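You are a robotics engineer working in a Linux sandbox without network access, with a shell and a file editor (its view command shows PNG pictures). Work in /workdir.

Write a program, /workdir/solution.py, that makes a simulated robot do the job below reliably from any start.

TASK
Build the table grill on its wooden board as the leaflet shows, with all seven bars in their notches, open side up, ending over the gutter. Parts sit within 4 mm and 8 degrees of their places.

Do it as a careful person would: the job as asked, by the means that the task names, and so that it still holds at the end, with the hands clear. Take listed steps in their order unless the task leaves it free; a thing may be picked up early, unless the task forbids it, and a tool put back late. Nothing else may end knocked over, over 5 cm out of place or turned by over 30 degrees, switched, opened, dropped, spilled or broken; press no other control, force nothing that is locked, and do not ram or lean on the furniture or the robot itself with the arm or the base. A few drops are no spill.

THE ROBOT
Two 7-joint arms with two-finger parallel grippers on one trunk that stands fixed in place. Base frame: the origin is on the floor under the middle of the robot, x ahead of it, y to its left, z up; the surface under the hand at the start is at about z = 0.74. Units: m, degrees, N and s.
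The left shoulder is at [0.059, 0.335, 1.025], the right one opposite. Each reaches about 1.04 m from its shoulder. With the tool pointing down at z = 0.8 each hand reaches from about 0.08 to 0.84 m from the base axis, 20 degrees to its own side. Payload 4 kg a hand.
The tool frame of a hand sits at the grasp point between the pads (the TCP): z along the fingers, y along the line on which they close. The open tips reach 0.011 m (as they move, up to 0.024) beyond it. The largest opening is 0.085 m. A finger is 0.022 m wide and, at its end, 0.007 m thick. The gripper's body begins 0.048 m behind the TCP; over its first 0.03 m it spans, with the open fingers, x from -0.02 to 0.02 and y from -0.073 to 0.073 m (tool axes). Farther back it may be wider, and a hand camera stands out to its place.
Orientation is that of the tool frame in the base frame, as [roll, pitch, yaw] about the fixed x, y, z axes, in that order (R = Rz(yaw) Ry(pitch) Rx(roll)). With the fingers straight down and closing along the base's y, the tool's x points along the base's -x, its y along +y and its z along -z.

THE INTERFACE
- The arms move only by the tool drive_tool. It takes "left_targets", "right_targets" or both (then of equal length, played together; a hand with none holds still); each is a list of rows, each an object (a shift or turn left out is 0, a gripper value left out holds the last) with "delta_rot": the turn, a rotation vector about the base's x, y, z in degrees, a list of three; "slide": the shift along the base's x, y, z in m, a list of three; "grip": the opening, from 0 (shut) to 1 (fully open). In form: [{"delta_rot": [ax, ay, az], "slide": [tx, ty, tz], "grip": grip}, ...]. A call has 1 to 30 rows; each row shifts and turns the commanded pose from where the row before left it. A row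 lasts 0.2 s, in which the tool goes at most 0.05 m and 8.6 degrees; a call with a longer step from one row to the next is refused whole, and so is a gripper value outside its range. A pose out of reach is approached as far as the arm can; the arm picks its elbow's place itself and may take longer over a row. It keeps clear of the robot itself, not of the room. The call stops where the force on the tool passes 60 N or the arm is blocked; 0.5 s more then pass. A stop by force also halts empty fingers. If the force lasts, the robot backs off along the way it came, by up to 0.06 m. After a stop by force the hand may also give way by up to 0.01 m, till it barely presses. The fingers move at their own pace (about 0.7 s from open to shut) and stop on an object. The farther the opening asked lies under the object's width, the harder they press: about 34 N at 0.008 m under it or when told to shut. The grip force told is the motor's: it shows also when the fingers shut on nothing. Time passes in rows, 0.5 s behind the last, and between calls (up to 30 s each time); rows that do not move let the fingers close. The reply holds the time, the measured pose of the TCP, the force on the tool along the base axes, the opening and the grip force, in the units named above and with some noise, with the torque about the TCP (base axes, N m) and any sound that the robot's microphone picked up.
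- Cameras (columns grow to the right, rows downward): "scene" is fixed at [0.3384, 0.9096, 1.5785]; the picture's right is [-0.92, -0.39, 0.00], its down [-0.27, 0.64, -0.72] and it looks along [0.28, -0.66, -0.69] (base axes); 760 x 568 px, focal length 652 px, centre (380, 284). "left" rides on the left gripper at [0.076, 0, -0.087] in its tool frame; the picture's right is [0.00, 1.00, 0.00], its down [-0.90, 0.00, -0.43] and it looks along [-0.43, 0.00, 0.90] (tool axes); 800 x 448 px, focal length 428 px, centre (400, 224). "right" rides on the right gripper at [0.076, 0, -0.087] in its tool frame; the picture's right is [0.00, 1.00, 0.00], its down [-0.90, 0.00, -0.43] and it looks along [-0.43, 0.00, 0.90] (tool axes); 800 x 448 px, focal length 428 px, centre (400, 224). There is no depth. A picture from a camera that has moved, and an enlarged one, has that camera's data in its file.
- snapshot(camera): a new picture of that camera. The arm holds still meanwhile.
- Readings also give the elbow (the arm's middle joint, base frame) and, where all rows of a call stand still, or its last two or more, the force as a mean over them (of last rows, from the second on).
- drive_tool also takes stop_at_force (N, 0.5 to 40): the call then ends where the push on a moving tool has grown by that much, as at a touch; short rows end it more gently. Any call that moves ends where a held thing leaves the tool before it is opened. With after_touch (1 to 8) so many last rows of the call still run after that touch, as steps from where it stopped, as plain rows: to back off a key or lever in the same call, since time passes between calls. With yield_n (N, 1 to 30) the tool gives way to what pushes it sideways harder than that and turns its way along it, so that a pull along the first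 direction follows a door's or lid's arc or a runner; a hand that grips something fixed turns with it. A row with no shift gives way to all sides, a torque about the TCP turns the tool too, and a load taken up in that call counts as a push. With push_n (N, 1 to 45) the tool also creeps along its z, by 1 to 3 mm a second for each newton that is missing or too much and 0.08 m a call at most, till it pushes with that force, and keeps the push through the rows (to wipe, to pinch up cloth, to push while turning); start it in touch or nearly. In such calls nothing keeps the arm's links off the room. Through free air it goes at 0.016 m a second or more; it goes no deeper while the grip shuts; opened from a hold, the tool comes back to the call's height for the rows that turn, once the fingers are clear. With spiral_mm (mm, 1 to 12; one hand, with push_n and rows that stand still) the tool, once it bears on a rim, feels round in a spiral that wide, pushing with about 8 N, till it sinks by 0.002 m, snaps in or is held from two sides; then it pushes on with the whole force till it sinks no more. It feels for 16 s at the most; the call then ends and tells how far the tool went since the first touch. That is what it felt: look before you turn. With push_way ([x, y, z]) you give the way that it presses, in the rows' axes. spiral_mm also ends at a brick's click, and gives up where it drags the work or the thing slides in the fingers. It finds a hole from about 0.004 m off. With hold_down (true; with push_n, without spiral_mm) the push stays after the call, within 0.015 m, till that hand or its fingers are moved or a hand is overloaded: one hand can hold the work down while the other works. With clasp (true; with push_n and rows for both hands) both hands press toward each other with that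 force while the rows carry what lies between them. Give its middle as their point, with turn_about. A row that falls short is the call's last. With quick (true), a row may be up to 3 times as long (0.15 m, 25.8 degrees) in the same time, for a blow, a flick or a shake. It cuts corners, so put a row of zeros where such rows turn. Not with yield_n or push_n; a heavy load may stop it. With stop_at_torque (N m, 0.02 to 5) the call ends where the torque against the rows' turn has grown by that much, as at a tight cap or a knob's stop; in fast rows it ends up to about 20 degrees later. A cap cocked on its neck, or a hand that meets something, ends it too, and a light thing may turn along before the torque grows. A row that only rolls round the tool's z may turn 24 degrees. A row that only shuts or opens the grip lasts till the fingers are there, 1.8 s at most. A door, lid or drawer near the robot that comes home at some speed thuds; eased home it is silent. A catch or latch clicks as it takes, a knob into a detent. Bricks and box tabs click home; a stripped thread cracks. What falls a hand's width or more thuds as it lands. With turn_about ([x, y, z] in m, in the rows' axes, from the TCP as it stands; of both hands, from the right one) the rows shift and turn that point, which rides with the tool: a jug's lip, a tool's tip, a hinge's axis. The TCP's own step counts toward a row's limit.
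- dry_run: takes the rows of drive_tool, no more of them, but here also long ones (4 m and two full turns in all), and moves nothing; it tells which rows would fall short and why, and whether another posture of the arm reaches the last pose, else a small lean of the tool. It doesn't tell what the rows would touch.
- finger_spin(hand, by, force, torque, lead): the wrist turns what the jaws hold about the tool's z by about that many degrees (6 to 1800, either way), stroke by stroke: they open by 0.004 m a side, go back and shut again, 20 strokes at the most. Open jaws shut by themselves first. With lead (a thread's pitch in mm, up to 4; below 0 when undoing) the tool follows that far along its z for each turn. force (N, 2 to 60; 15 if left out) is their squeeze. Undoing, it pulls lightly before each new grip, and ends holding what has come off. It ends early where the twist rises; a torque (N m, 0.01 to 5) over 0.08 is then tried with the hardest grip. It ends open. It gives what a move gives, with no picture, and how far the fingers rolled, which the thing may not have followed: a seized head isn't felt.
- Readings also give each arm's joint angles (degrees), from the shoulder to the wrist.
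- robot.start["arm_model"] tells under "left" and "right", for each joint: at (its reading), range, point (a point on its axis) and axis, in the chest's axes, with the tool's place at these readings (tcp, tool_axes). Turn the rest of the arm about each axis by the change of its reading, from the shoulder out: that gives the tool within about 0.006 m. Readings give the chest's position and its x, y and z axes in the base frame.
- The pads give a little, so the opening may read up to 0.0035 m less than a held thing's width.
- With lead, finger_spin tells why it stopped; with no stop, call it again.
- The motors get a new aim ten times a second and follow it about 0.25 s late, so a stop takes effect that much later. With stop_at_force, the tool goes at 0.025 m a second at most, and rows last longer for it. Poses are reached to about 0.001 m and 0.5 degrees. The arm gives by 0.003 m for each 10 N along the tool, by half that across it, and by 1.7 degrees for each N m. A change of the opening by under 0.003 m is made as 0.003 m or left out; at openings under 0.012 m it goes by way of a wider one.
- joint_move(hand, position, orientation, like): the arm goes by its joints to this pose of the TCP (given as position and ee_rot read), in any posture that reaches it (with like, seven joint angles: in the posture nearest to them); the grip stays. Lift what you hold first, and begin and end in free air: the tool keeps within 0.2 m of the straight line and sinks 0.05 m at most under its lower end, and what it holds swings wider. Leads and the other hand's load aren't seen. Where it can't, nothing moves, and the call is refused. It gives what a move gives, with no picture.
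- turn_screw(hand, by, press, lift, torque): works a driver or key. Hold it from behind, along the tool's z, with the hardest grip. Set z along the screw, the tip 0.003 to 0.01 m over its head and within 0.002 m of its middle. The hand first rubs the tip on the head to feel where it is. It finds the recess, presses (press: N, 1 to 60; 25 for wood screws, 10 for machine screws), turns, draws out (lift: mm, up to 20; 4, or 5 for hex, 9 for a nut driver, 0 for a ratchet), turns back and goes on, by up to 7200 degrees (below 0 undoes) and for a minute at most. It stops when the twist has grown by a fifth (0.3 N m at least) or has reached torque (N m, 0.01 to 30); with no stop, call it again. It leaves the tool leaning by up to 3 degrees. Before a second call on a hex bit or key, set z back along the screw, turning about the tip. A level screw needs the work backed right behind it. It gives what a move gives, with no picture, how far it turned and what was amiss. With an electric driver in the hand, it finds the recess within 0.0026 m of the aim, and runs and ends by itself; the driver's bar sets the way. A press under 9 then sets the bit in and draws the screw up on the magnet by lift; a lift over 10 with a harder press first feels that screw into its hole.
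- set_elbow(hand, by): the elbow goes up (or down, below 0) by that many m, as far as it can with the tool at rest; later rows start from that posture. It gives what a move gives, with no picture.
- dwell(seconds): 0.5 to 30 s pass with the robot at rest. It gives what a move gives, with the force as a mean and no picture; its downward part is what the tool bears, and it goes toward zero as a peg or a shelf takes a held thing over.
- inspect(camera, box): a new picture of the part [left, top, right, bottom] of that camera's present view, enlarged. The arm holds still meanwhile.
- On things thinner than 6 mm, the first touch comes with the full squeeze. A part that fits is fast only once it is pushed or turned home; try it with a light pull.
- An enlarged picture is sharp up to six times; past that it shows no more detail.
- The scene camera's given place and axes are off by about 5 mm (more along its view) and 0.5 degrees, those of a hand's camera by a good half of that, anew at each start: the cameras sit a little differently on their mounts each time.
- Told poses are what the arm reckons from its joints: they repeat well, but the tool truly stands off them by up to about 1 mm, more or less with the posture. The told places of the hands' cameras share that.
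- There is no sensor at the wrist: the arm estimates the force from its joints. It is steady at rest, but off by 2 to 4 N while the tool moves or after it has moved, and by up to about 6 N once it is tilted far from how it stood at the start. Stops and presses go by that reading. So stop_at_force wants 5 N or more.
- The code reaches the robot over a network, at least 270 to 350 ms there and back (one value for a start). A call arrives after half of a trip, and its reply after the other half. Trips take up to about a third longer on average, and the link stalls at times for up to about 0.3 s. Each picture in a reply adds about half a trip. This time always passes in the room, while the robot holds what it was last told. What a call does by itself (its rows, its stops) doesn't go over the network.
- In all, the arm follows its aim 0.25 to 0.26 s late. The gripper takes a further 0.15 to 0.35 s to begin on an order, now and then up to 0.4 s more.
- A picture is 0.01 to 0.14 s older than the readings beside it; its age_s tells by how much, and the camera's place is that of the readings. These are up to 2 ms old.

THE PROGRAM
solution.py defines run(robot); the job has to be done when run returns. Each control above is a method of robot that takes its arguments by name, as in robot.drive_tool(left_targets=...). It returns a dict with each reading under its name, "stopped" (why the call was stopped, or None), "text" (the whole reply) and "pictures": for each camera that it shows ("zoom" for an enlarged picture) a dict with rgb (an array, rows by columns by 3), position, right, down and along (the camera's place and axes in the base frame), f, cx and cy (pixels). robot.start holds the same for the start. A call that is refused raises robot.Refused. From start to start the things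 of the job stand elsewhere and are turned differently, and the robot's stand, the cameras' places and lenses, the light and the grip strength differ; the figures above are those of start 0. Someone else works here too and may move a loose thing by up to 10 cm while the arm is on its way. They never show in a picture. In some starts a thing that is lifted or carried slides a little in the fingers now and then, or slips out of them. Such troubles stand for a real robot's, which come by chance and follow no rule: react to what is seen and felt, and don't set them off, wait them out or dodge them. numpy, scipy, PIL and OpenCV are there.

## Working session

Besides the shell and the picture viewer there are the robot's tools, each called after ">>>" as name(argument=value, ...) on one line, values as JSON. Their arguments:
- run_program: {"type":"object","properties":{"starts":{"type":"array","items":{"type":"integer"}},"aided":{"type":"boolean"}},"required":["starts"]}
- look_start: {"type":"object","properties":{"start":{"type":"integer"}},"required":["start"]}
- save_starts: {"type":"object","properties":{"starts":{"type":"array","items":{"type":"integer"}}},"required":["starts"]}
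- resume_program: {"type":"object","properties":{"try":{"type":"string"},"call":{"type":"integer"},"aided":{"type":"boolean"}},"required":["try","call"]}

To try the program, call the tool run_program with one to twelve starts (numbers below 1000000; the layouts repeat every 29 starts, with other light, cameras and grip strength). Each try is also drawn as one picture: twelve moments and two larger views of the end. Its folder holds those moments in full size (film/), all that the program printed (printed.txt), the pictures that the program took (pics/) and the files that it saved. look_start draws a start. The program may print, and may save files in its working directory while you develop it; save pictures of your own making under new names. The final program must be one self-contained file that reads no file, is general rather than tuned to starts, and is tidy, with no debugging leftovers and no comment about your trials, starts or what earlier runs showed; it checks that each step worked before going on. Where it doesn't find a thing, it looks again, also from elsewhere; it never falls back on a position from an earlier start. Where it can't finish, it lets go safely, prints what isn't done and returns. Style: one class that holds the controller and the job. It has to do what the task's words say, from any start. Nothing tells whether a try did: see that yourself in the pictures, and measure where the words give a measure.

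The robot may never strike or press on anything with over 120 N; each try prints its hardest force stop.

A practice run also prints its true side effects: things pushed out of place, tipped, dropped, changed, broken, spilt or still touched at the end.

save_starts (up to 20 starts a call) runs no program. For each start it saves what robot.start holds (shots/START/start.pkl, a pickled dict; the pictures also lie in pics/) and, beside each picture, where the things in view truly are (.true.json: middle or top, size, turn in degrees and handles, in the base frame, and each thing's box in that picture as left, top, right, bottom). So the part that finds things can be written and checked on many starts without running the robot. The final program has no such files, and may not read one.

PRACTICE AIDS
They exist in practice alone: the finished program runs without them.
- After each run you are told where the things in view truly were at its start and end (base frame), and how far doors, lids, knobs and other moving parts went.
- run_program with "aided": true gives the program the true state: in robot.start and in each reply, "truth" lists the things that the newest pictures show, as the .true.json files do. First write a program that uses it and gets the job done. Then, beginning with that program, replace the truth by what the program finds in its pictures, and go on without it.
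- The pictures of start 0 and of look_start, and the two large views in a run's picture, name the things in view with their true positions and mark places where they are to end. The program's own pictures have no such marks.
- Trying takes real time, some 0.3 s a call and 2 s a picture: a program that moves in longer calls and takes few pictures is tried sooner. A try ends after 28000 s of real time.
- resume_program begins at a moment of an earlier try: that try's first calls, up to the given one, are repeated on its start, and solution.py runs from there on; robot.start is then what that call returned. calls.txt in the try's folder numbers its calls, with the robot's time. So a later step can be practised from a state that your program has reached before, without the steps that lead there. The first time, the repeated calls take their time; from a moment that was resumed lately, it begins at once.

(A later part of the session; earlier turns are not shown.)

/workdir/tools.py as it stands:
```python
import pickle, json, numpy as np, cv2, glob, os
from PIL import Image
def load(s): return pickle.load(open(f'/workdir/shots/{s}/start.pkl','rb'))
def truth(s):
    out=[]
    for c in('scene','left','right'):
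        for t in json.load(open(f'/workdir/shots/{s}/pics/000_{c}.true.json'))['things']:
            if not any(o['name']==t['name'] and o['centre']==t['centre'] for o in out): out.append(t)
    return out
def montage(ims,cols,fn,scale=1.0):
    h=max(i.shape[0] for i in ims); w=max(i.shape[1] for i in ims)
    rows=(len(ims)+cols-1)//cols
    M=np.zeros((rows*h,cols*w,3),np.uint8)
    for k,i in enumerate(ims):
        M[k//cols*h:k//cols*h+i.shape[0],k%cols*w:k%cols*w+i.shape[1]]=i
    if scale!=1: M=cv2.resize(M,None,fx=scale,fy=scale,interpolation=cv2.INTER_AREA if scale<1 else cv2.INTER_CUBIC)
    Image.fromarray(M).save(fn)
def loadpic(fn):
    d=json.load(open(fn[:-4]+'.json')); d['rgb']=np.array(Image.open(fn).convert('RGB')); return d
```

View /workdir/tmp/m1.png

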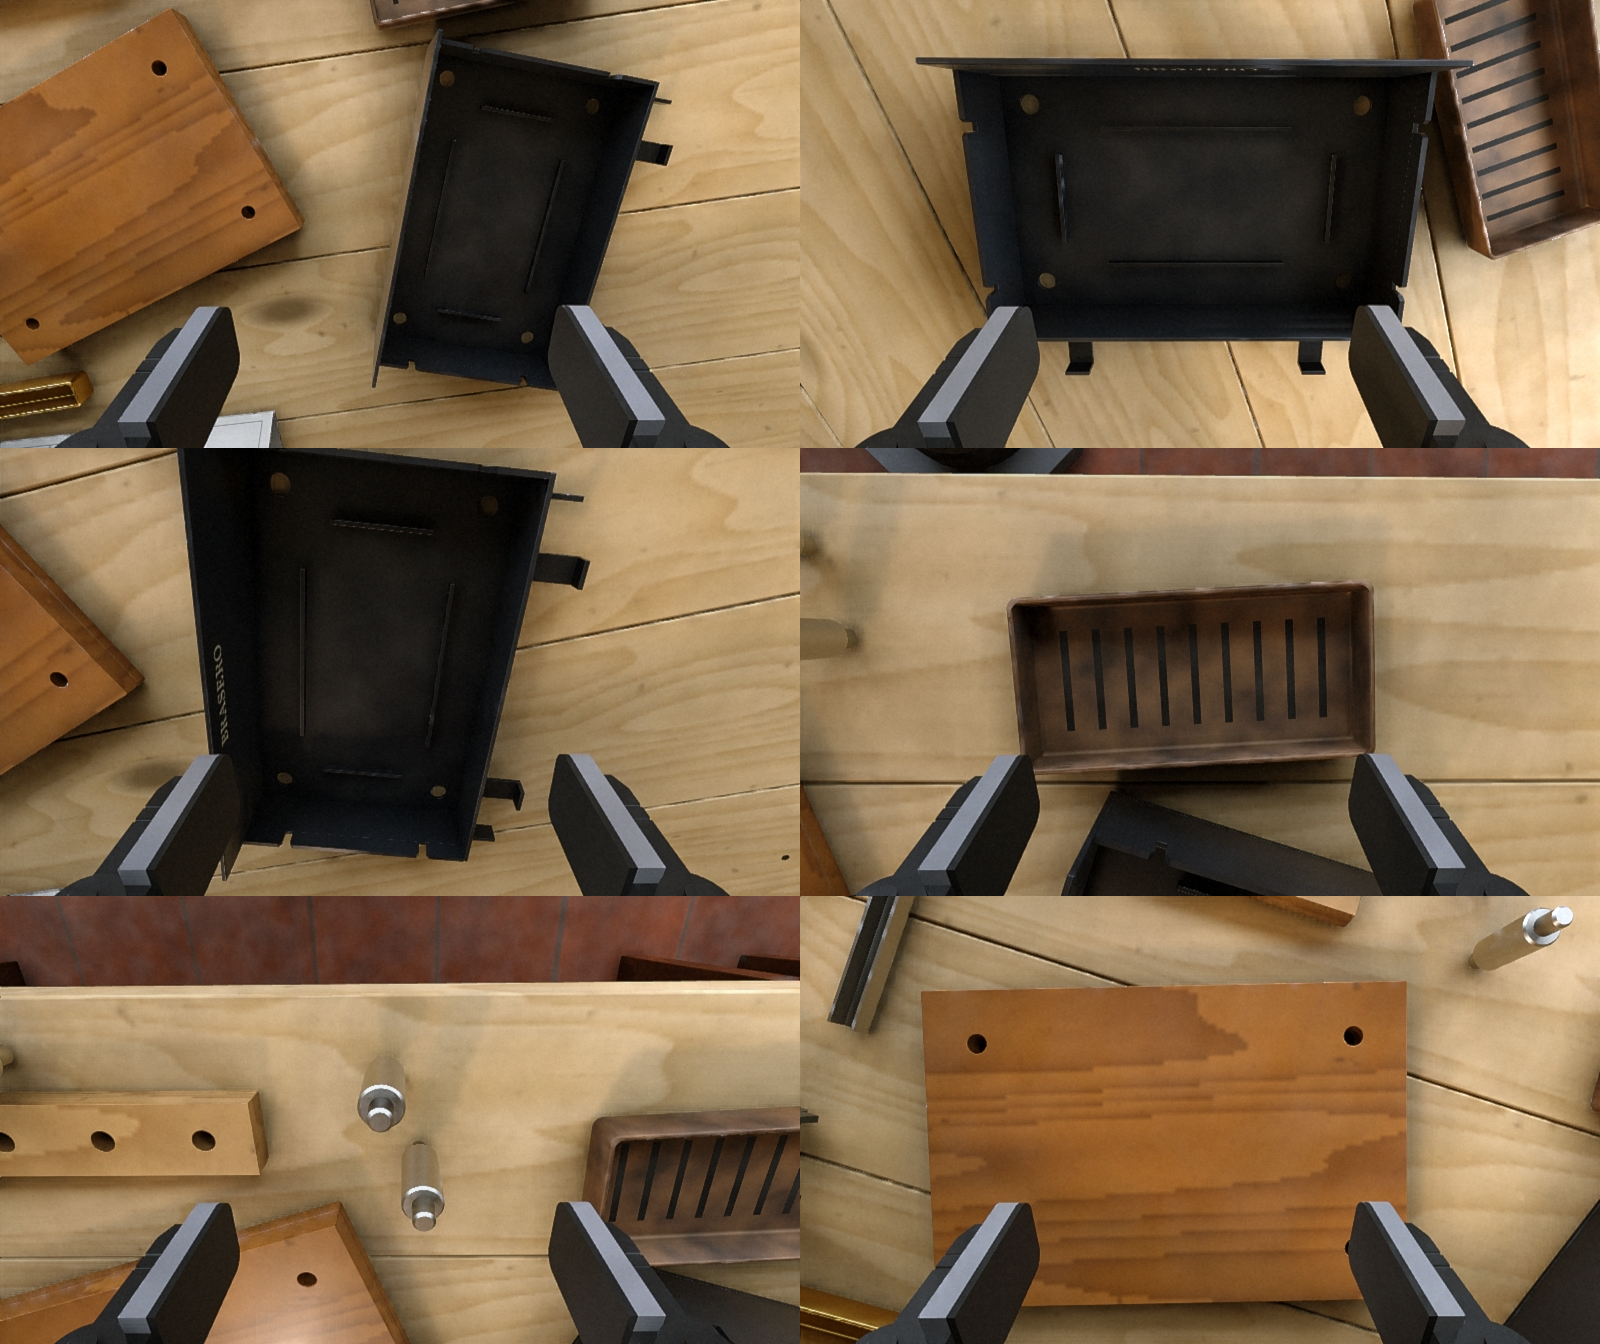

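View /workdir/tmp/m2.png

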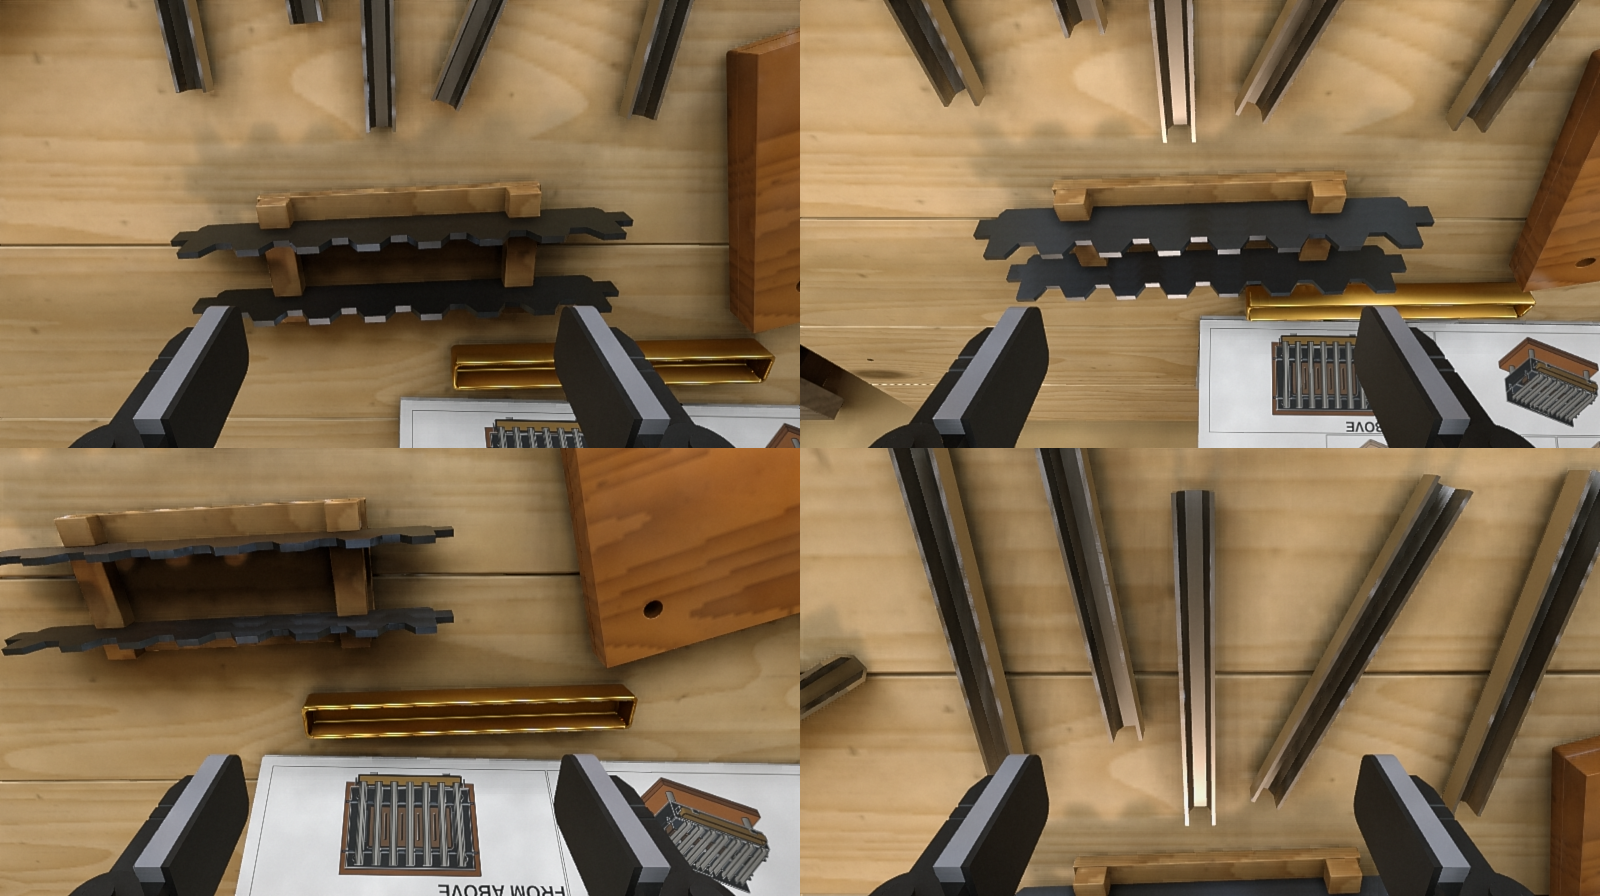

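```bash
cd /workdir; python3 -c "
from tools import *
from scipy.spatial.transform import Rotation as Rot
ims=[]
for s in range(15):
    S=load(s)
    for h in('left','right'):
        P=S['pictures'][h]; R=Rot.from_euler('xyz',S[h+'_ee_rot'],degrees=True).as_matrix()
        C=np.c_[P['right'],P['down'],P['along']]
        N=np.array([[0,1,0],[-0.9030,0,-0.4297],[-0.4297,0,0.9030]]).T
        print(s,h,np.round(R.T@(np.array(P['position'])-S[h+'_position'])*1000,1),np.round(Rot.from_matrix(N.T@R.T@C).as_rotvec(degrees=True),2),P['f'],P['cx'],P['cy'],S[h+'_opening'], P['rgb'].reshape(-1,3).mean(0).round())
    ims.append(S['pictures']['left' if s%2 else 'right']['rgb'])
montage(ims[1:13],3,'tmp/m1.png',0.8)
print(S.keys(), P.keys())
"
```

```text
0 left [ 75.8  -0.5 -85.3] [-0.03 -0.13 -0.13] 428.0 400.0 224.0 0.0851 [124.  99.  70.]
0 right [ 76.5  -0.7 -87. ] [-0.08 -0.09 -0.07] 428.0 400.0 224.0 0.0851 [140. 113.  78.]
1 left [ 76.7   0.3 -85.5] [-0.06  0.06 -0.03] 428.0 400.0 224.0 0.085 [113.  90.  63.]
1 right [ 76.    0.1 -86.8] [-0.06  0.05 -0.02] 428.0 400.0 224.0 0.085 [129.  98.  64.]
2 left [ 75.6   0.5 -84.9] [-0.   -0.    0.02] 428.0 400.0 224.0 0.085 [143. 114.  77.]
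2 right [ 76.2  -0.3 -87. ] [-0.07  0.01 -0.02] 428.0 400.0 224.0 0.085 [139. 110.  71.]
3 left [ 76.    0.7 -85.4] [-0.07  0.06  0.05] 428.0 400.0 224.0 0.0851 [129. 106.  72.]
3 right [ 76.1   0.2 -86.7] [-0.09  0.06  0.07] 428.0 400.0 224.0 0.0851 [138. 114.  74.]
4 left [ 76.4   0.5 -85.1] [-0.05  0.03  0.09] 428.0 400.0 224.0 0.0851 [146. 123.  90.]
4 right [ 75.8   0.6 -87. ] [-0.05  0.02  0.08] 428.0 400.0 224.0 0.0851 [145. 122.  88.]
5 left [ 75.9  -0.4 -85. ] [-0.04 -0.09 -0.06] 428.0 400.0 224.0 0.0851 [104.  80.  51.]
5 right [ 76.5  -0.3 -86.9] [ 0.02 -0.05  0.01] 428.0 400.0 224.0 0.0851 [118.  90.  57.]
6 left [ 76.8  -0.4 -84.9] [-0.04  0.02  0.1 ] 428.0 400.0 224.0 0.085 [177. 138.  88.]
6 right [ 76.9   0.2 -86.9] [-0.09  0.1   0.05] 428.0 400.0 224.0 0.085 [145. 106.  66.]
7 left [ 75.9  -0.2 -85.3] [0.01 0.05 0.09] 428.0 400.0 224.0 0.0851 [141. 112.  76.]
7 right [ 76.5  -0.3 -86.7] [-0.03  0.04  0.08] 428.0 400.0 224.0 0.0851 [151. 124.  82.]
8 left [ 76.7   0.9 -85.2] [-0.05 -0.06  0.16] 428.0 400.0 224.0 0.0852 [129. 107.  75.]
8 right [ 75.7  -0.1 -87. ] [-0.04 -0.02  0.18] 428.0 400.0 224.0 0.0852 [122.  99.  71.]
9 left [ 75.7  -0.5 -85.6] [-0.05  0.03 -0.01] 428.0 400.0 224.0 0.0852 [145. 113.  79.]
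9 right [ 76.1  -0.5 -87.1] [-0.02  0.06  0.08] 428.0 400.0 224.0 0.0852 [150. 121.  83.]
10 left [ 75.5   0.2 -85.3] [0.06 0.05 0.11] 428.0 400.0 224.0 0.0853 [177. 134.  90.]
10 right [ 76.   -0.6 -86.7] [-0.02  0.09  0.08] 428.0 400.0 224.0 0.0853 [168. 120.  80.]
11 left [ 77.1   0.2 -85.1] [-0.05  0.07  0.04] 428.0 400.0 224.0 0.0852 [134. 104.  73.]
11 right [ 76.2   0.4 -87. ] [-0.01  0.11  0.01] 428.0 400.0 224.0 0.0852 [123.  98.  67.]
12 left [ 76.7   0.3 -85.8] [-0.1  -0.01  0.09] 428.0 400.0 224.0 0.0852 [126. 101.  69.]
12 right [ 76.2   0.2 -87. ] [-0.12 -0.03  0.05] 428.0 400.0 224.0 0.0852 [157. 122.  82.]
13 left [ 76.   -0.6 -85.3] [-0.09 -0.04 -0.11] 428.0 400.0 224.0 0.0851 [169. 131.  89.]
13 right [ 76.6  -0.4 -87. ] [-0.09 -0.01 -0.09] 428.0 400.0 224.0 0.0851 [154. 121.  79.]
14 left [ 75.9   0.  -85.6] [-0.11  0.03  0.01] 428.0 400.0 224.0 0.0852 [151. 116.  77.]
14 right [ 76.2  -0.5 -86.7] [-0.08  0.01  0.01] 428.0 400.0 224.0 0.0852 [134. 109.  76.]
dict_keys(['stopped', 'text', 'clock', 'left_position', 'left_ee_rot', 'left_force', 'left_torque', 'left_opening', 'left_gripper_force', 'left_joint angles', 'left_elbow', 'right_position', 'right_ee_rot', 'right_force', 'right_torque', 'right_opening', 'right_gripper_force', 'right_joint angles', 'right_elbow', 'chest position', 'chest axes', 'pictures', 'arm_model']) dict_keys(['position', 'right', 'down', 'along', 'f', 'cx', 'cy', 'age_s', 'rgb'])
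```

View /workdir/tmp/m1.png

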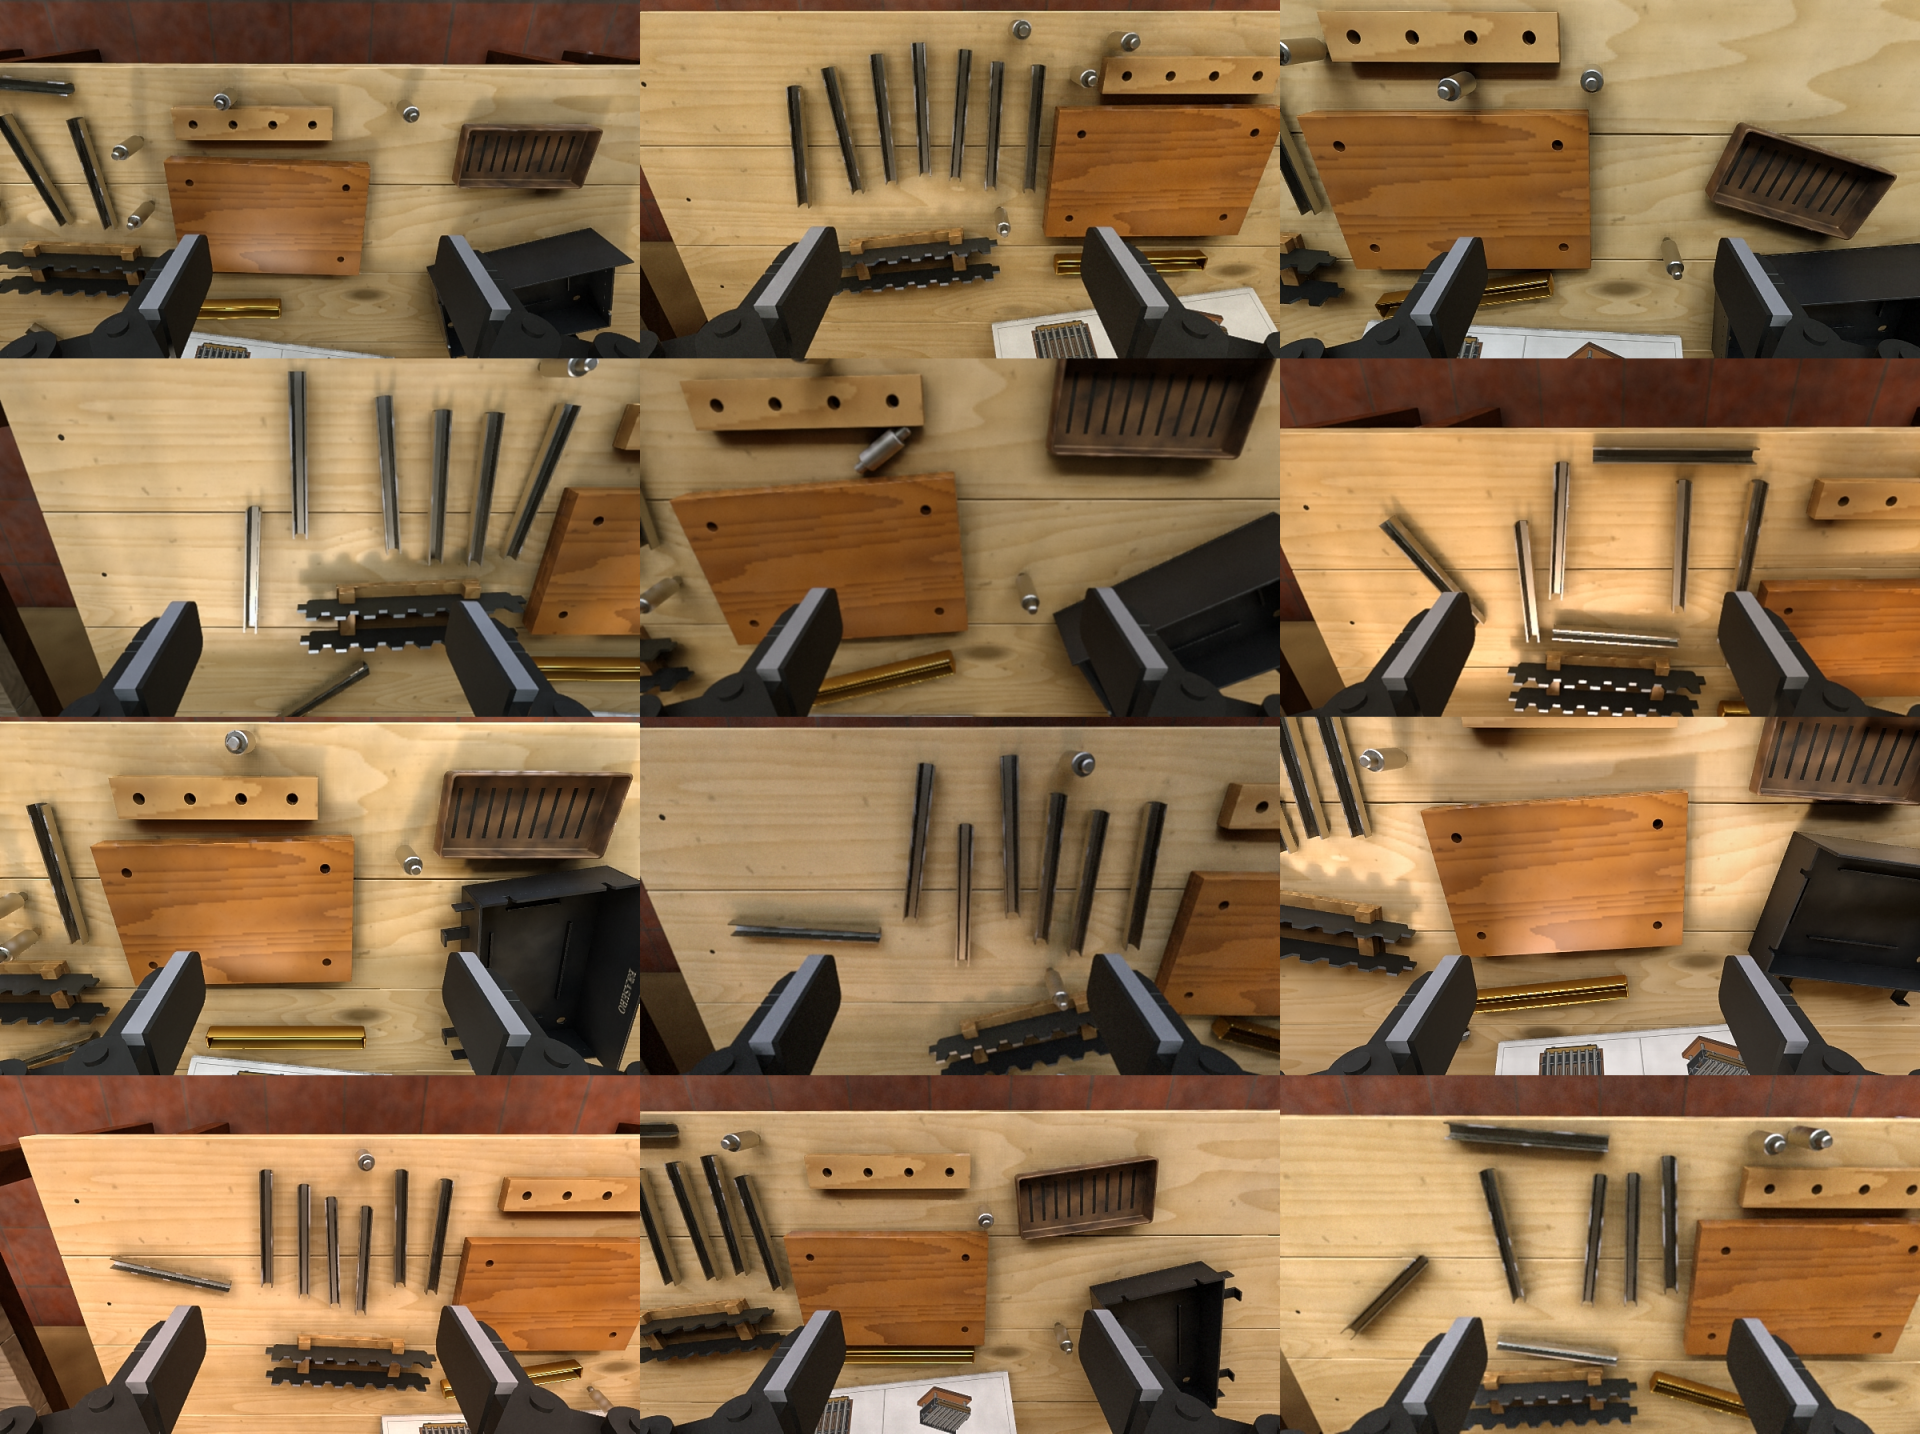

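```bash
cd /workdir
cat > explore_base.py <<'E'
import numpy as np, json, pickle, time
from scipy.spatial.transform import Rotation as Rot
def Rz(a): return Rot.from_euler('z',a,degrees=True).as_matrix()
def Ry(a): return Rot.from_euler('y',a,degrees=True).as_matrix()
def Rx(a): return Rot.from_euler('x',a,degrees=True).as_matrix()
DOWN=np.diag([-1.,1,-1])
CAM=np.array([0.076,0,-0.087]); ALONG=np.array([-0.43,0,0.903])
SH={'left':np.array([0.059,0.335,1.025]),'right':np.array([0.059,-0.335,1.025])}
def swing(z):
    a=np.cross([0,0,-1.],z); s=np.linalg.norm(a)
    return Rot.from_rotvec(a/max(s,1e-9)*np.arctan2(s,-z[2]))
def split(R):
    sw=swing(R[:,2]); M=sw.inv().as_matrix()@R@DOWN
    return sw.as_rotvec(),np.degrees(np.arctan2(M[1,0],M[0,0]))
def join(rv,yaw): return Rot.from_rotvec(rv).as_matrix()@Rz(yaw)@DOWN
def ori(yaw,pitch=0,roll=0):
    "pitch>0: camera looks more level (camera side low); pitch=-25: camera looks straight down"
    return Rz(yaw)@Ry(-pitch)@Rx(roll)@DOWN
class B:
    def __init__(s,robot):
        s.r=robot; s.st=robot.start; s.log=[]; s.t0=time.time(); s.keep('start',s.st)
    def keep(s,tag,st):
        s.log.append((tag,st))
    def save(s): pickle.dump(s.log,open('log.pkl','wb'))
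    def pose(s,h):
        return np.array(s.st[h+'_position']),Rot.from_euler('xyz',s.st[h+'_ee_rot'],degrees=True).as_matrix()
    def az(s,h,p,R):
        w=p-0.3095*R[:,2]-SH[h]; return np.degrees(np.arctan2(w[1],w[0]))
    def move(s,h,p,R=None,grip=None,step=0.045,hold=1,**kw):
        p0,R0=s.pose(h); p=np.array(p,float)
        if R is None: R=R0
        r0,y0=split(R0); r1,y1=split(R)
        q7=s.st[h+'_joint angles'][6]; rel=180-q7 if h=='left' else 180+q7
        a0=s.az(h,p0,R0); y0=y0+360*round((a0+rel-y0)/360)
        a1=s.az(h,p,R); off=-20 if h=='left' else 20
        y1=a1+off+(y1-a1-off)%360
        if abs((y1-y0+180)%360-180)<3: y1=y0+(y1-y0+180)%360-180
        n=int(max(1,np.ceil(np.linalg.norm(p-p0)/step),np.ceil(np.hypot(y1-y0,np.degrees(np.linalg.norm(r1-r0)))/7)))
        rows=[];Rp=R0
        for i in range(1,n+1):
            Ri=join(r0+(r1-r0)*i/n,y0+(y1-y0)*i/n)
            rows.append(dict(slide=list((p-p0)/n),delta_rot=list(Rot.from_matrix(Ri@Rp.T).as_rotvec(degrees=True)))); Rp=Ri
        rows+=[dict(slide=[0,0,0]) for i in range(hold)]
        if grip is not None:
            for r in rows: r['grip']=grip
        for i in range(0,len(rows),30):
            s.st=s.r.drive_tool(**{h+'_targets':rows[i:i+30]},**kw); s.keep('move',s.st)
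        p1,R1=s.pose(h)
        print('move',h,np.round(p,4),'err',np.round((p1-p)*1000,1),np.round(Rot.from_matrix(R1@R.T).as_rotvec(degrees=True),2),s.st['stopped'],s.st[h+'_joint angles'],s.st[h+'_force'],s.st[h+'_torque'],s.st[h+'_opening'],s.st['clock'])
    def grip(s,h,w):
        s.st=s.r.drive_tool(**{h+'_targets':[dict(grip=w/0.085)]}); s.keep('grip',s.st)
        print('grip',w,s.st[h+'_opening'],s.st[h+'_gripper_force'],s.st[h+'_force'],s.st[h+'_torque'],s.st['stopped'],s.st['clock'])
    def snap(s,h,tag='snap'):
        r=s.r.snapshot(camera=h); s.keep(tag,r); s.last=r['pictures'][h]
        if h+'_position' in r: s.st=r
        return r
    def zoom(s,h,pt,k,tag='zoom'):
        P=s.last; d=np.array(pt)-P['position']; z=d@P['along']; u=P['cx']+P['f']*(d@P['right'])/z; v=P['cy']+P['f']*(d@P['down'])/z
        H,W=P['rgb'].shape[:2]; w=W/k/2; hh=H/k/2; u=np.clip(u,w,W-w); v=np.clip(v,hh,H-hh)
        r=s.r.inspect(camera=h,box=[int(u-w),int(v-hh),int(u+w),int(v+hh)]); s.keep(tag,r); return r
    def view(s,h,target,dist,R,tag='snap',zoom=(),up=0.2,**kw):
        a=R@(ALONG+up*np.array([0.903,0,0.43]))
        p=np.array(target)-a*dist-R@CAM
        s.move(h,p,R,**kw)
        s.snap(h,tag)
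        for pt,k in zoom: s.zoom(h,pt,k,tag+'_z')
E
cat explore_base.py > solution.py; cat >> solution.py <<'E'
def run(robot):
    b=B(robot)
    b.move('right',[0.45,-0.45,1.05],ori(200))
    b.move('left',[0.55,0.2,1.05],ori(90))
    bd=np.array([0.639,0.139,0.764])
    for i,(yaw,pit,rol,d) in enumerate([(90,0,0,.36),(180,-25,0,.36),(180,0,0,.3),(270,0,0,.33),(40,0,0,.33),(130,-15,15,.3),(199,-25,0,.27)]):
        b.view('left',bd,d,ori(yaw,pit,rol),'board%d'%i)
    c,s_=np.cos(np.radians(109)),np.sin(np.radians(109))
    for sx in(-1,1):
        for sy in(-1,1):
            b.zoom('left',bd+[c*sx*.115-s_*sy*.07,s_*sx*.115+c*sy*.07,0],4,'boardz')
    b.move('left',[0.6,0.3,1.05])
    pan=np.array([0.707,0.467,0.77])
    def PP(x,y,z): return np.array([0.707,0.467,0.74])+Rz(162)@[x,y,z]
    corners=[(PP(sx*.09,y,.035),2.5) for sx in(-1,1) for y in(-.06,.06)]
    b.view('left',pan,.3,ori(162,-25),'pan0',corners)
    b.view('left',pan,.3,ori(72,10),'pan1',corners)
    b.view('left',pan,.3,ori(252,15),'pan2',corners)
    b.move('left',[0.55,0.45,1.05],ori(180))
    em=np.array([0.496,0.46,0.755])
    b.view('left',em,.22,ori(183,-25),'ember0',[(em+[0,.05,0],2.5),(em-[0,.05,0],2.5)])
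    b.view('left',em,.22,ori(183,20),'ember1',[(em+[0,.05,0],2.5),(em-[0,.05,0],2.5)])
    b.move('left',[0.5,0.3,0.95],ori(180))
    lg=np.array([0.431,0.265,0.772])
    b.view('left',lg,.2,ori(230,30),'leg0',[(lg,2.5)])
    b.view('left',lg,.2,ori(180,10),'leg1',[(lg,2.5)])
    b.move('left',[0.5,0.45,1.05],ori(180))
    b.save()
    b.move('right',[0.6,-0.2,1.05],ori(180))
    ra=np.array([0.716,-0.191,0.765])
    for i,(yaw,pit,rol,d) in enumerate([(180,-25,0,.36),(90,0,0,.36),(270,0,0,.33),(320,0,0,.33),(180,0,0,.3)]):
        b.view('right',[0.6,-0.2,0.74],d,ori(yaw,pit,rol),'cal%d'%i)
    b.view('right',ra,.25,ori(183,-25),'rack0',[(ra+[0,y,0],2.5) for y in(-.08,0,.08)])
    b.view('right',ra,.25,ori(335,20),'rack1',[(ra+[0,y,0],2.5) for y in(-.08,0,.08)])
    b.view('right',ra,.3,ori(93,20),'rack2',[(ra+[0,y,0],3) for y in(-.08,.08)])
    b.move('right',[0.6,-0.2,1.0],ori(180))
    ba=np.array([0.555,-0.202,0.75])
    b.view('right',ba,.2,ori(181,-25),'bar0',[(ba+[x,0,0],4) for x in(-.075,.075)],up=0.1)
    b.view('right',ba+[.08,0,0],.2,ori(181,30),'bar1',[(ba+[.08,0,0],5)])
    b.move('right',[0.6,-0.2,1.0],ori(180))
    gu=np.array([0.806,-0.043,0.75])
    b.view('right',gu,.25,ori(182,-30),'gut0',[(gu+[0,y,0],4) for y in(-.1,.1)])
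    b.save()
    print(time.time()-b.t0)
E
```

```text
(no output)
```

>>> run_program(starts=[0], aided=true)

```text
start 0: the program ran to its end; ended at 156 s after 96 calls; force stops 0; side effects: none; picture: runs/004_start0/film.png
truly, at the start (base frame, m): wooden grill board middle [0.639, 0.139, 0.752], turned 109.0 degrees; steel grill leg middle [0.431, 0.265, 0.772], turned 55.0 degrees; steel grill leg middle [0.478, 0.282, 0.772], turned 113.0 degrees; steel grill leg middle [0.442, -0.177, 0.772], turned 3.0 degrees; steel grill leg middle [0.423, 0.077, 0.772], turned 170.0 degrees; black fire pan middle [0.707, 0.467, 0.78], turned 162.0 degrees; brown ember pan middle [0.496, 0.46, 0.752], turned -87.0 degrees; brass grease gutter middle [0.806, -0.043, 0.75], turned -88.0 degrees; notched rail middle [0.692, -0.192, 0.765], turned -87.0 degrees; notched rail middle [0.74, -0.19, 0.765], turned -87.0 degrees; steel channel bar middle [0.547, -0.138, 0.748], turned 69.0 degrees; steel channel bar middle [0.405, -0.031, 0.748], turned 179.0 degrees; steel channel bar middle [0.548, -0.058, 0.748], turned -93.0 degrees; steel channel bar middle [0.555, -0.202, 0.748], turned -89.0 degrees; steel channel bar middle [0.502, -0.246, 0.748], turned -83.0 degrees; steel channel bar middle [0.534, -0.301, 0.748], turned -89.0 degrees
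truly, at the end (base frame, m): wooden grill board middle [0.639, 0.139, 0.752], turned 109.0 degrees; steel grill leg middle [0.431, 0.265, 0.772], turned 55.0 degrees; steel grill leg middle [0.478, 0.282, 0.772], turned 113.0 degrees; steel grill leg middle [0.442, -0.177, 0.772], turned 3.0 degrees; steel grill leg middle [0.423, 0.077, 0.772], turned 170.0 degrees; black fire pan middle [0.707, 0.467, 0.78], turned 162.0 degrees; brown ember pan middle [0.496, 0.46, 0.752], turned -87.0 degrees; brass grease gutter middle [0.806, -0.043, 0.75], turned -88.0 degrees; notched rail middle [0.692, -0.192, 0.765], turned -87.0 degrees; notched rail middle [0.74, -0.19, 0.765], turned -87.0 degrees; steel channel bar middle [0.547, -0.138, 0.748], turned 69.0 degrees; steel channel bar middle [0.405, -0.031, 0.748], turned 179.0 degrees; steel channel bar middle [0.548, -0.058, 0.748], turned -93.0 degrees; steel channel bar middle [0.555, -0.202, 0.748], turned -89.0 degrees; steel channel bar middle [0.502, -0.246, 0.748], turned -83.0 degrees; steel channel bar middle [0.534, -0.301, 0.748], turned -89.0 degrees
.6] [-0.8, -0.8, 0.5] [0.16, -0.14, 0.07] 0.0851 89.2
move right [ 0.6  -0.2   1.05] err [-0.5 -1.   0. ] [-0.1  0.2  0. ] None [7.7, 35.8, -12.1, 56.3, 7.1, 88.8, -17.8] [-0.3, -1.6, 2.3] [0.41, -0.07, -0.07] 0.0851 92.4
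move right [ 0.4988 -0.2     0.9897] err [ 1.   1.4 -0.9] [ 0.18  0.1  -0.22] None [11.3, 10.4, -13.3, 112.6, 20.9, 36.0, -38.8] [2.3, -3.3, 0.8] [0.46, 0.18, 0.15] 0.0851 95.4
move right [ 0.6    -0.2138  1.009 ] err [-0.2 -0.3 -0.7] [-0.2  0.1  0.1] None [14.3, 35.1, 4.4, 64.2, -2.4, 80.9, -100.2] [-1.6, -1.9, 1.6] [0.32, -0.22, 0.02] 0.0851 99.7
move right [ 0.6    -0.1937  0.9794] err [ 0.3 -0.2  0.5] [-0.1 -0.   0.1] None [-4.1, 41.9, -38.2, 65.6, 24.8, 80.3, 59.4] [0.0, -2.9, 0.2] [0.53, -0.16, -0.17] 0.0851 106.4
move right [ 0.5952 -0.1959  0.9794] err [-0.3 -0.1  0.4] [ 0.01 -0.14  0.2 ] None [-9.0, 44.1, -49.0, 67.1, 32.1, 81.8, 104.5] [1.6, -1.4, 1.5] [0.37, 0.24, -0.02] 0.0851 109.5
move right [ 0.5988 -0.2     0.9497] err [ 0.6 -0.5  0.4] [ 0.3 -0.1 -0.3] None [5.2, 38.5, -15.3, 70.6, 9.7, 71.9, -20.6] [0.5, -2.0, 1.8] [0.26, 0.06, -0.12] 0.0851 115.3
move right [ 0.636  -0.1952  0.9045] err [ 0.2  0.1 -0.4] [-0.18 -0.01 -0.08] None [9.5, 32.2, -9.9, 97.3, 24.1, 28.4, -32.8] [1.5, -1.9, 1.0] [0.34, 0.15, 0.08] 0.0851 117.6
move right [ 0.678  -0.1733  0.9203] err [ 0.3  0.1 -0.4] [-0.04 -0.09  0.1 ] None [0.2, 47.6, -42.0, 73.2, 52.3, 64.4, 104.1] [0.9, -3.1, 0.7] [0.54, 0.2, 0.11] 0.0851 125.0
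move right [ 0.7197 -0.2615  0.9625] err [ 0.4  1.3 -0.6] [-0.4   0.07 -0.27] None [-5.4, 57.3, -9.2, 33.2, -11.8, 91.0, -87.1] [-0.1, -3.8, 1.7] [0.4, -0.04, -0.04] 0.0851 135.9
move right [ 0.6 -0.2  1. ] err [ 0.4 -0.5 -0.8] [0.2 0.3 0.3] None [2.5, 38.0, -21.7, 63.6, 13.0, 80.9, -21.7] [1.9, -1.0, 0.6] [0.23, 0.23, -0.11] 0.0851 141.1
move right [ 0.5045 -0.2029  0.8392] err [0.2 0.4 0.3] [-0.09  0.1  -0.34] None [29.0, 27.3, 9.6, 125.3, 44.2, 6.1, -63.8] [2.6, -3.1, 0.6] [0.43, 0.28, 0.22] 0.0851 143.7
move right [ 0.6678 -0.2014  0.859 ] err [-19.2  -0.4  -3.1] [ 0.49 -6.49  0.12] None [9.4, 77.5, -12.3, 8.9, 7.2, 116.9, -11.3] [-0.9, -1.7, 1.0] [0.35, -0.18, -0.27] 0.0851 148.9
move right [ 0.6 -0.2  1. ] err [ 0.  -0.8  0.7] [-0.  -0.1 -0.1] None [10.2, 35.9, -6.2, 64.5, 3.7, 79.7, -16.0] [1.9, -0.8, 0.1] [0.3, 0.25, -0.12] 0.0851 152.2
move right [ 0.7141 -0.0462  0.882 ] err [-0.1  0.  -0.4] [-0.01  0.3  -0.  ] None [31.7, 46.4, 5.3, 75.1, 17.1, 33.0, -39.4] [1.1, -2.9, 0.2] [0.36, 0.13, 0.19] 0.0851 154.6
127.20189380645752
```

```bash
cd /workdir; ls runs/004_start0; cat runs/004_start0/printed.txt | cut -c1-200
```

```text
calls.txt
film
film.png
log.pkl
pics
printed.txt
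solution.py
move right [ 0.45 -0.45  1.05] err [ 0.5 -0.2 -0.3] [ 0.13 -0.06 -0.1 ] None [-27.4, 14.8, -13.1, 89.0, 3.2, 76.5, 33.9] [1.4, -1.4, 1.4] [0.33, 0.25, -0.16] 0.0851 5.5
move left [0.55 0.2  1.05] err [ 0.  -0.7  0.5] [-0.1 -0.   0. ] None [-0.9, 30.4, -28.1, 68.5, 13.7, 84.4, 64.7] [0.7, -0.2, -1.6] [-0.06, 0.21, -0.01] 0.0851 9.1
move left [0.639  0.1252 1.033 ] err [-0.2 -0.  -0.9] [0.1 0.  0. ] None [11.6, 47.5, -24.8, 39.7, 18.2, 95.3, 62.8] [0.2, 1.2, -0.9] [-0.16, 0.07, 0.11] 0.0851 10.7
move left [0.5378 0.139  1.0137] err [0.2 0.3 1.3] [-0.09 -0.2   0.16] None [26.0, 15.5, -3.4, 100.0, 18.8, 43.7, -40.6] [1.1, -0.1, -0.3] [-0.04, 0.11, 0.15] 0.0851 15.1
move left [0.6378 0.139  0.9737] err [ 0.6 -0.2 -1.4] [ 0.2  0.2 -0. ] None [15.6, 45.5, -6.5, 51.8, 4.8, 83.1, -20.8] [-0.6, 0.4, -0.1] [-0.05, -0.1, -0.02] 0.0851 17.5
move left [0.639  0.1453 1.0034] err [-0.4  0.2  0.7] [-0.1 -0.3 -0.4] None [22.5, 43.9, 12.7, 49.1, -8.8, 87.4, -102.6] [0.8, 0.3, -1.6] [0.01, 0.18, 0.01] 0.0851 21.7
move left [0.6342 0.1349 1.0034] err [1.  0.8 1.2] [-0.41  0.18  0.2 ] None [6.3, 47.8, -33.9, 47.2, 24.0, 90.2, 109.3] [-0.6, -0.2, -0.1] [0.06, -0.08, 0.13] 0.0851 30.7
move left [0.6461 0.2149 0.9593] err [-0.9  0.4 -0.5] [ 0.01  0.14 -0.03] None [-11.1, 46.9, -25.9, 59.6, -2.6, 76.3, 45.3] [0.0, -0.3, -1.7] [-0.01, -0.01, 0.08] 0.0851 34.8
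move left [0.5596 0.1117 0.9235] err [ 0.7 -0.1  0.9] [-0.2   0.04 -0.18] None [44.9, 29.4, 15.4, 97.8, 18.6, 39.0, -64.3] [0.6, -1.4, -1.0] [0.15, -0.04, 0.16] 0.0851 38.7
move left [0.6  0.3  1.05] err [-0.2  0.6  0.2] [-0.09 -0.03 -0.04] None [18.8, 16.9, 12.7, 91.2, 9.0, 50.0, -30.7] [0.1, -0.9, -2.1] [0.09, -0.04, 0.09] 0.0851 43.6
move left [0.6217 0.4947 0.9596] err [-0.1  0.2 -1. ] [ 0.31 -0.21  0.07] None [-46.7, 34.0, -34.7, 88.8, 5.5, 41.7, 34.8] [-0.3, 0.4, -1.5] [-0.15, -0.02, 0.1] 0.0851 46.0
move left [0.6961 0.4335 0.9767] err [-0.3 -1.   0.8] [ 0.1  -0.03  0.1 ] None [-17.4, 51.3, -36.5, 47.3, 37.6, 86.3, 98.9] [1.5, 1.1, -0.9] [-0.07, 0.09, 0.0] 0.0851 52.4
move left [0.7234 0.5175 0.9729] err [-10.9 -27.4  -0.4] [  4.1  -13.07 -58.05] None [-14.9, 68.4, 65.5, 2.1, -70.6, 114.1, 1.7] [0.3, -1.4, 0.1] [0.29, 0.13, 0.08] 0.0851 64.0
move left [0.55 0.45 1.05] err [-0.1 -0.2  0.7] [-0.2 -0.   0.4] None [22.5, 42.0, 77.4, 71.5, -41.1, 95.8, 45.4] [-1.7, 0.0, -0.2] [0.03, -0.22, 0.07] 0.0851 69.3
move left [0.4218 0.4561 0.8644] err [-0.1  0.4  0.3] [-0.01  0.1  -0.2 ] None [17.1, 24.1, 58.3, 138.3, -83.1, 33.4, 106.9] [0.6, -0.6, 0.0] [0.08, 0.16, 0.2] 0.0851 72.0
move left [0.5208 0.4613 0.8849] err [0.3 0.4 0.2] [ 0.19 -0.09  0.13] None [14.4, 57.6, 63.0, 72.5, -36.8, 92.9, 41.7] [-1.3, -0.4, -0.6] [0.15, -0.01, 0.0] 0.0851 76.2
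move left [0.5  0.3  0.95] err [0.1 0.  0. ] [-0.1  0.  -0.2] None [48.1, 38.9, 74.0, 97.3, -39.0, 74.4, 34.3] [1.3, 0.5, -2.9] [-0.01, 0.19, 0.03] 0.0851 79.5
move left [0.4521 0.2901 0.881 ] err [ 0.3 -0.3 -0.3] [ 0.34 -0.06 -0.2 ] None [27.7, 54.3, 67.5, 94.3, -51.9, 99.0, 2.3] [0.6, 0.3, -0.1] [0.08, 0.0, 0.08] 0.0851 82.4
move left [0.4245 0.265  0.8857] err [ 0.1  0.2 -0.2] [-0.2   0.2   0.34] None [52.1, 43.0, 70.6, 106.7, -39.4, 73.3, 33.2] [-0.8, -1.4, 0.0] [0.27, -0.04, 0.1] 0.0851 86.0
move left [0.5  0.45 1.05] err [-0.6  0.4 -0.5] [ 0.1 -0.   0. ] None [27.4, 33.5, 74.7, 82.2, -32.1, 88.1, 45.6] [-0.8, -0.8, 0.5] [0.16, -0.14, 0.07] 0.0851 89.2
move right [ 0.6  -0.2   1.05] err [-0.5 -1.   0. ] [-0.1  0.2  0. ] None [7.7, 35.8, -12.1, 56.3, 7.1, 88.8, -17.8] [-0.3, -1.6, 2.3] [0.41, -0.07, -0.07] 0.0851 92.4
move right [ 0.4988 -0.2     0.9897] err [ 1.   1.4 -0.9] [ 0.18  0.1  -0.22] None [11.3, 10.4, -13.3, 112.6, 20.9, 36.0, -38.8] [2.3, -3.3, 0.8] [0.46, 0.18, 0.15] 0.0851 95.4
move right [ 0.6    -0.2138  1.009 ] err [-0.2 -0.3 -0.7] [-0.2  0.1  0.1] None [14.3, 35.1, 4.4, 64.2, -2.4, 80.9, -100.2] [-1.6, -1.9, 1.6] [0.32, -0.22, 0.02] 0.0851 99.7
move right [ 0.6    -0.1937  0.9794] err [ 0.3 -0.2  0.5] [-0.1 -0.   0.1] None [-4.1, 41.9, -38.2, 65.6, 24.8, 80.3, 59.4] [0.0, -2.9, 0.2] [0.53, -0.16, -0.17] 0.0851 106.4
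move right [ 0.5952 -0.1959  0.9794] err [-0.3 -0.1  0.4] [ 0.01 -0.14  0.2 ] None [-9.0, 44.1, -49.0, 67.1, 32.1, 81.8, 104.5] [1.6, -1.4, 1.5] [0.37, 0.24, -0.02] 0.0851 109.5
move right [ 0.5988 -0.2     0.9497] err [ 0.6 -0.5  0.4] [ 0.3 -0.1 -0.3] None [5.2, 38.5, -15.3, 70.6, 9.7, 71.9, -20.6] [0.5, -2.0, 1.8] [0.26, 0.06, -0.12] 0.0851 115.3
move right [ 0.636  -0.1952  0.9045] err [ 0.2  0.1 -0.4] [-0.18 -0.01 -0.08] None [9.5, 32.2, -9.9, 97.3, 24.1, 28.4, -32.8] [1.5, -1.9, 1.0] [0.34, 0.15, 0.08] 0.0851 117.6
move right [ 0.678  -0.1733  0.9203] err [ 0.3  0.1 -0.4] [-0.04 -0.09  0.1 ] None [0.2, 47.6, -42.0, 73.2, 52.3, 64.4, 104.1] [0.9, -3.1, 0.7] [0.54, 0.2, 0.11] 0.0851 125.0
move right [ 0.7197 -0.2615  0.9625] err [ 0.4  1.3 -0.6] [-0.4   0.07 -0.27] None [-5.4, 57.3, -9.2, 33.2, -11.8, 91.0, -87.1] [-0.1, -3.8, 1.7] [0.4, -0.04, -0.04] 0.0851 135.9
move right [ 0.6 -0.2  1. ] err [ 0.4 -0.5 -0.8] [0.2 0.3 0.3] None [2.5, 38.0, -21.7, 63.6, 13.0, 80.9, -21.7] [1.9, -1.0, 0.6] [0.23, 0.23, -0.11] 0.0851 141.1
move right [ 0.5045 -0.2029  0.8392] err [0.2 0.4 0.3] [-0.09  0.1  -0.34] None [29.0, 27.3, 9.6, 125.3, 44.2, 6.1, -63.8] [2.6, -3.1, 0.6] [0.43, 0.28, 0.22] 0.0851 143.7
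move right [ 0.6678 -0.2014  0.859 ] err [-19.2  -0.4  -3.1] [ 0.49 -6.49  0.12] None [9.4, 77.5, -12.3, 8.9, 7.2, 116.9, -11.3] [-0.9, -1.7, 1.0] [0.35, -0.18, -0.27] 0.0851 148.9
move right [ 0.6 -0.2  1. ] err [ 0.  -0.8  0.7] [-0.  -0.1 -0.1] None [10.2, 35.9, -6.2, 64.5, 3.7, 79.7, -16.0] [1.9, -0.8, 0.1] [0.3, 0.25, -0.12] 0.0851 152.2
move right [ 0.7141 -0.0462  0.882 ] err [-0.1  0.  -0.4] [-0.01  0.3  -0.  ] None [31.7, 46.4, 5.3, 75.1, 17.1, 33.0, -39.4] [1.1, -2.9, 0.2] [0.36, 0.13, 0.19] 0.0851 154.6
127.20189380645752
```

```bash
cd /workdir; cat >> tools.py <<'E'
from scipy.spatial.transform import Rotation as Rot
np.set_printoptions(suppress=True,linewidth=170,precision=4)
def loadlog(d): return pickle.load(open(f'/workdir/runs/{d}/log.pkl','rb'))
E
python3 -c "
from tools import *
L=loadlog('004_start0')
N=np.array([[0,1,0],[-0.9030,0,-0.4297],[-0.4297,0,0.9030]]).T
prev=None
for tag,S in L:
    for h,P in S.get('pictures',{}).items():
        if h in('left','right'):
            if tag!='start' and prev is None: print(list(S.keys()), S['text']); prev=1
            R=Rot.from_euler('xyz',S[h+'_ee_rot'],degrees=True).as_matrix()
            C=np.c_[P['right'],P['down'],P['along']]
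            print(tag,h,np.round(R.T@(np.array(P['position'])-S[h+'_position'])*1000,1),np.round(Rot.from_matrix(N.T@R.T@C).as_rotvec(degrees=True),2),P['age_s'],np.round((np.array(S[h+'_position'])-last[h+'_position'])*1000,1) if tag!='start' else '')
    last=S
" 2>&1 | cut -c1-900
```

```text
Traceback (most recent call last):
  File "<string>", line 10, in <module>
    R=Rot.from_euler('xyz',S[h+'_ee_rot'],degrees=True).as_matrix()
                           ~^^^^^^^^^^^^^
KeyError: 'left_ee_rot'
start right [ 76.5  -0.7 -87. ] [-0.08 -0.09 -0.07] 0.053 
start left [ 75.8  -0.5 -85.3] [-0.03 -0.13 -0.13] 0.043 
['stopped', 'text', 'taken', 'truth', 'pictures'] taken
```

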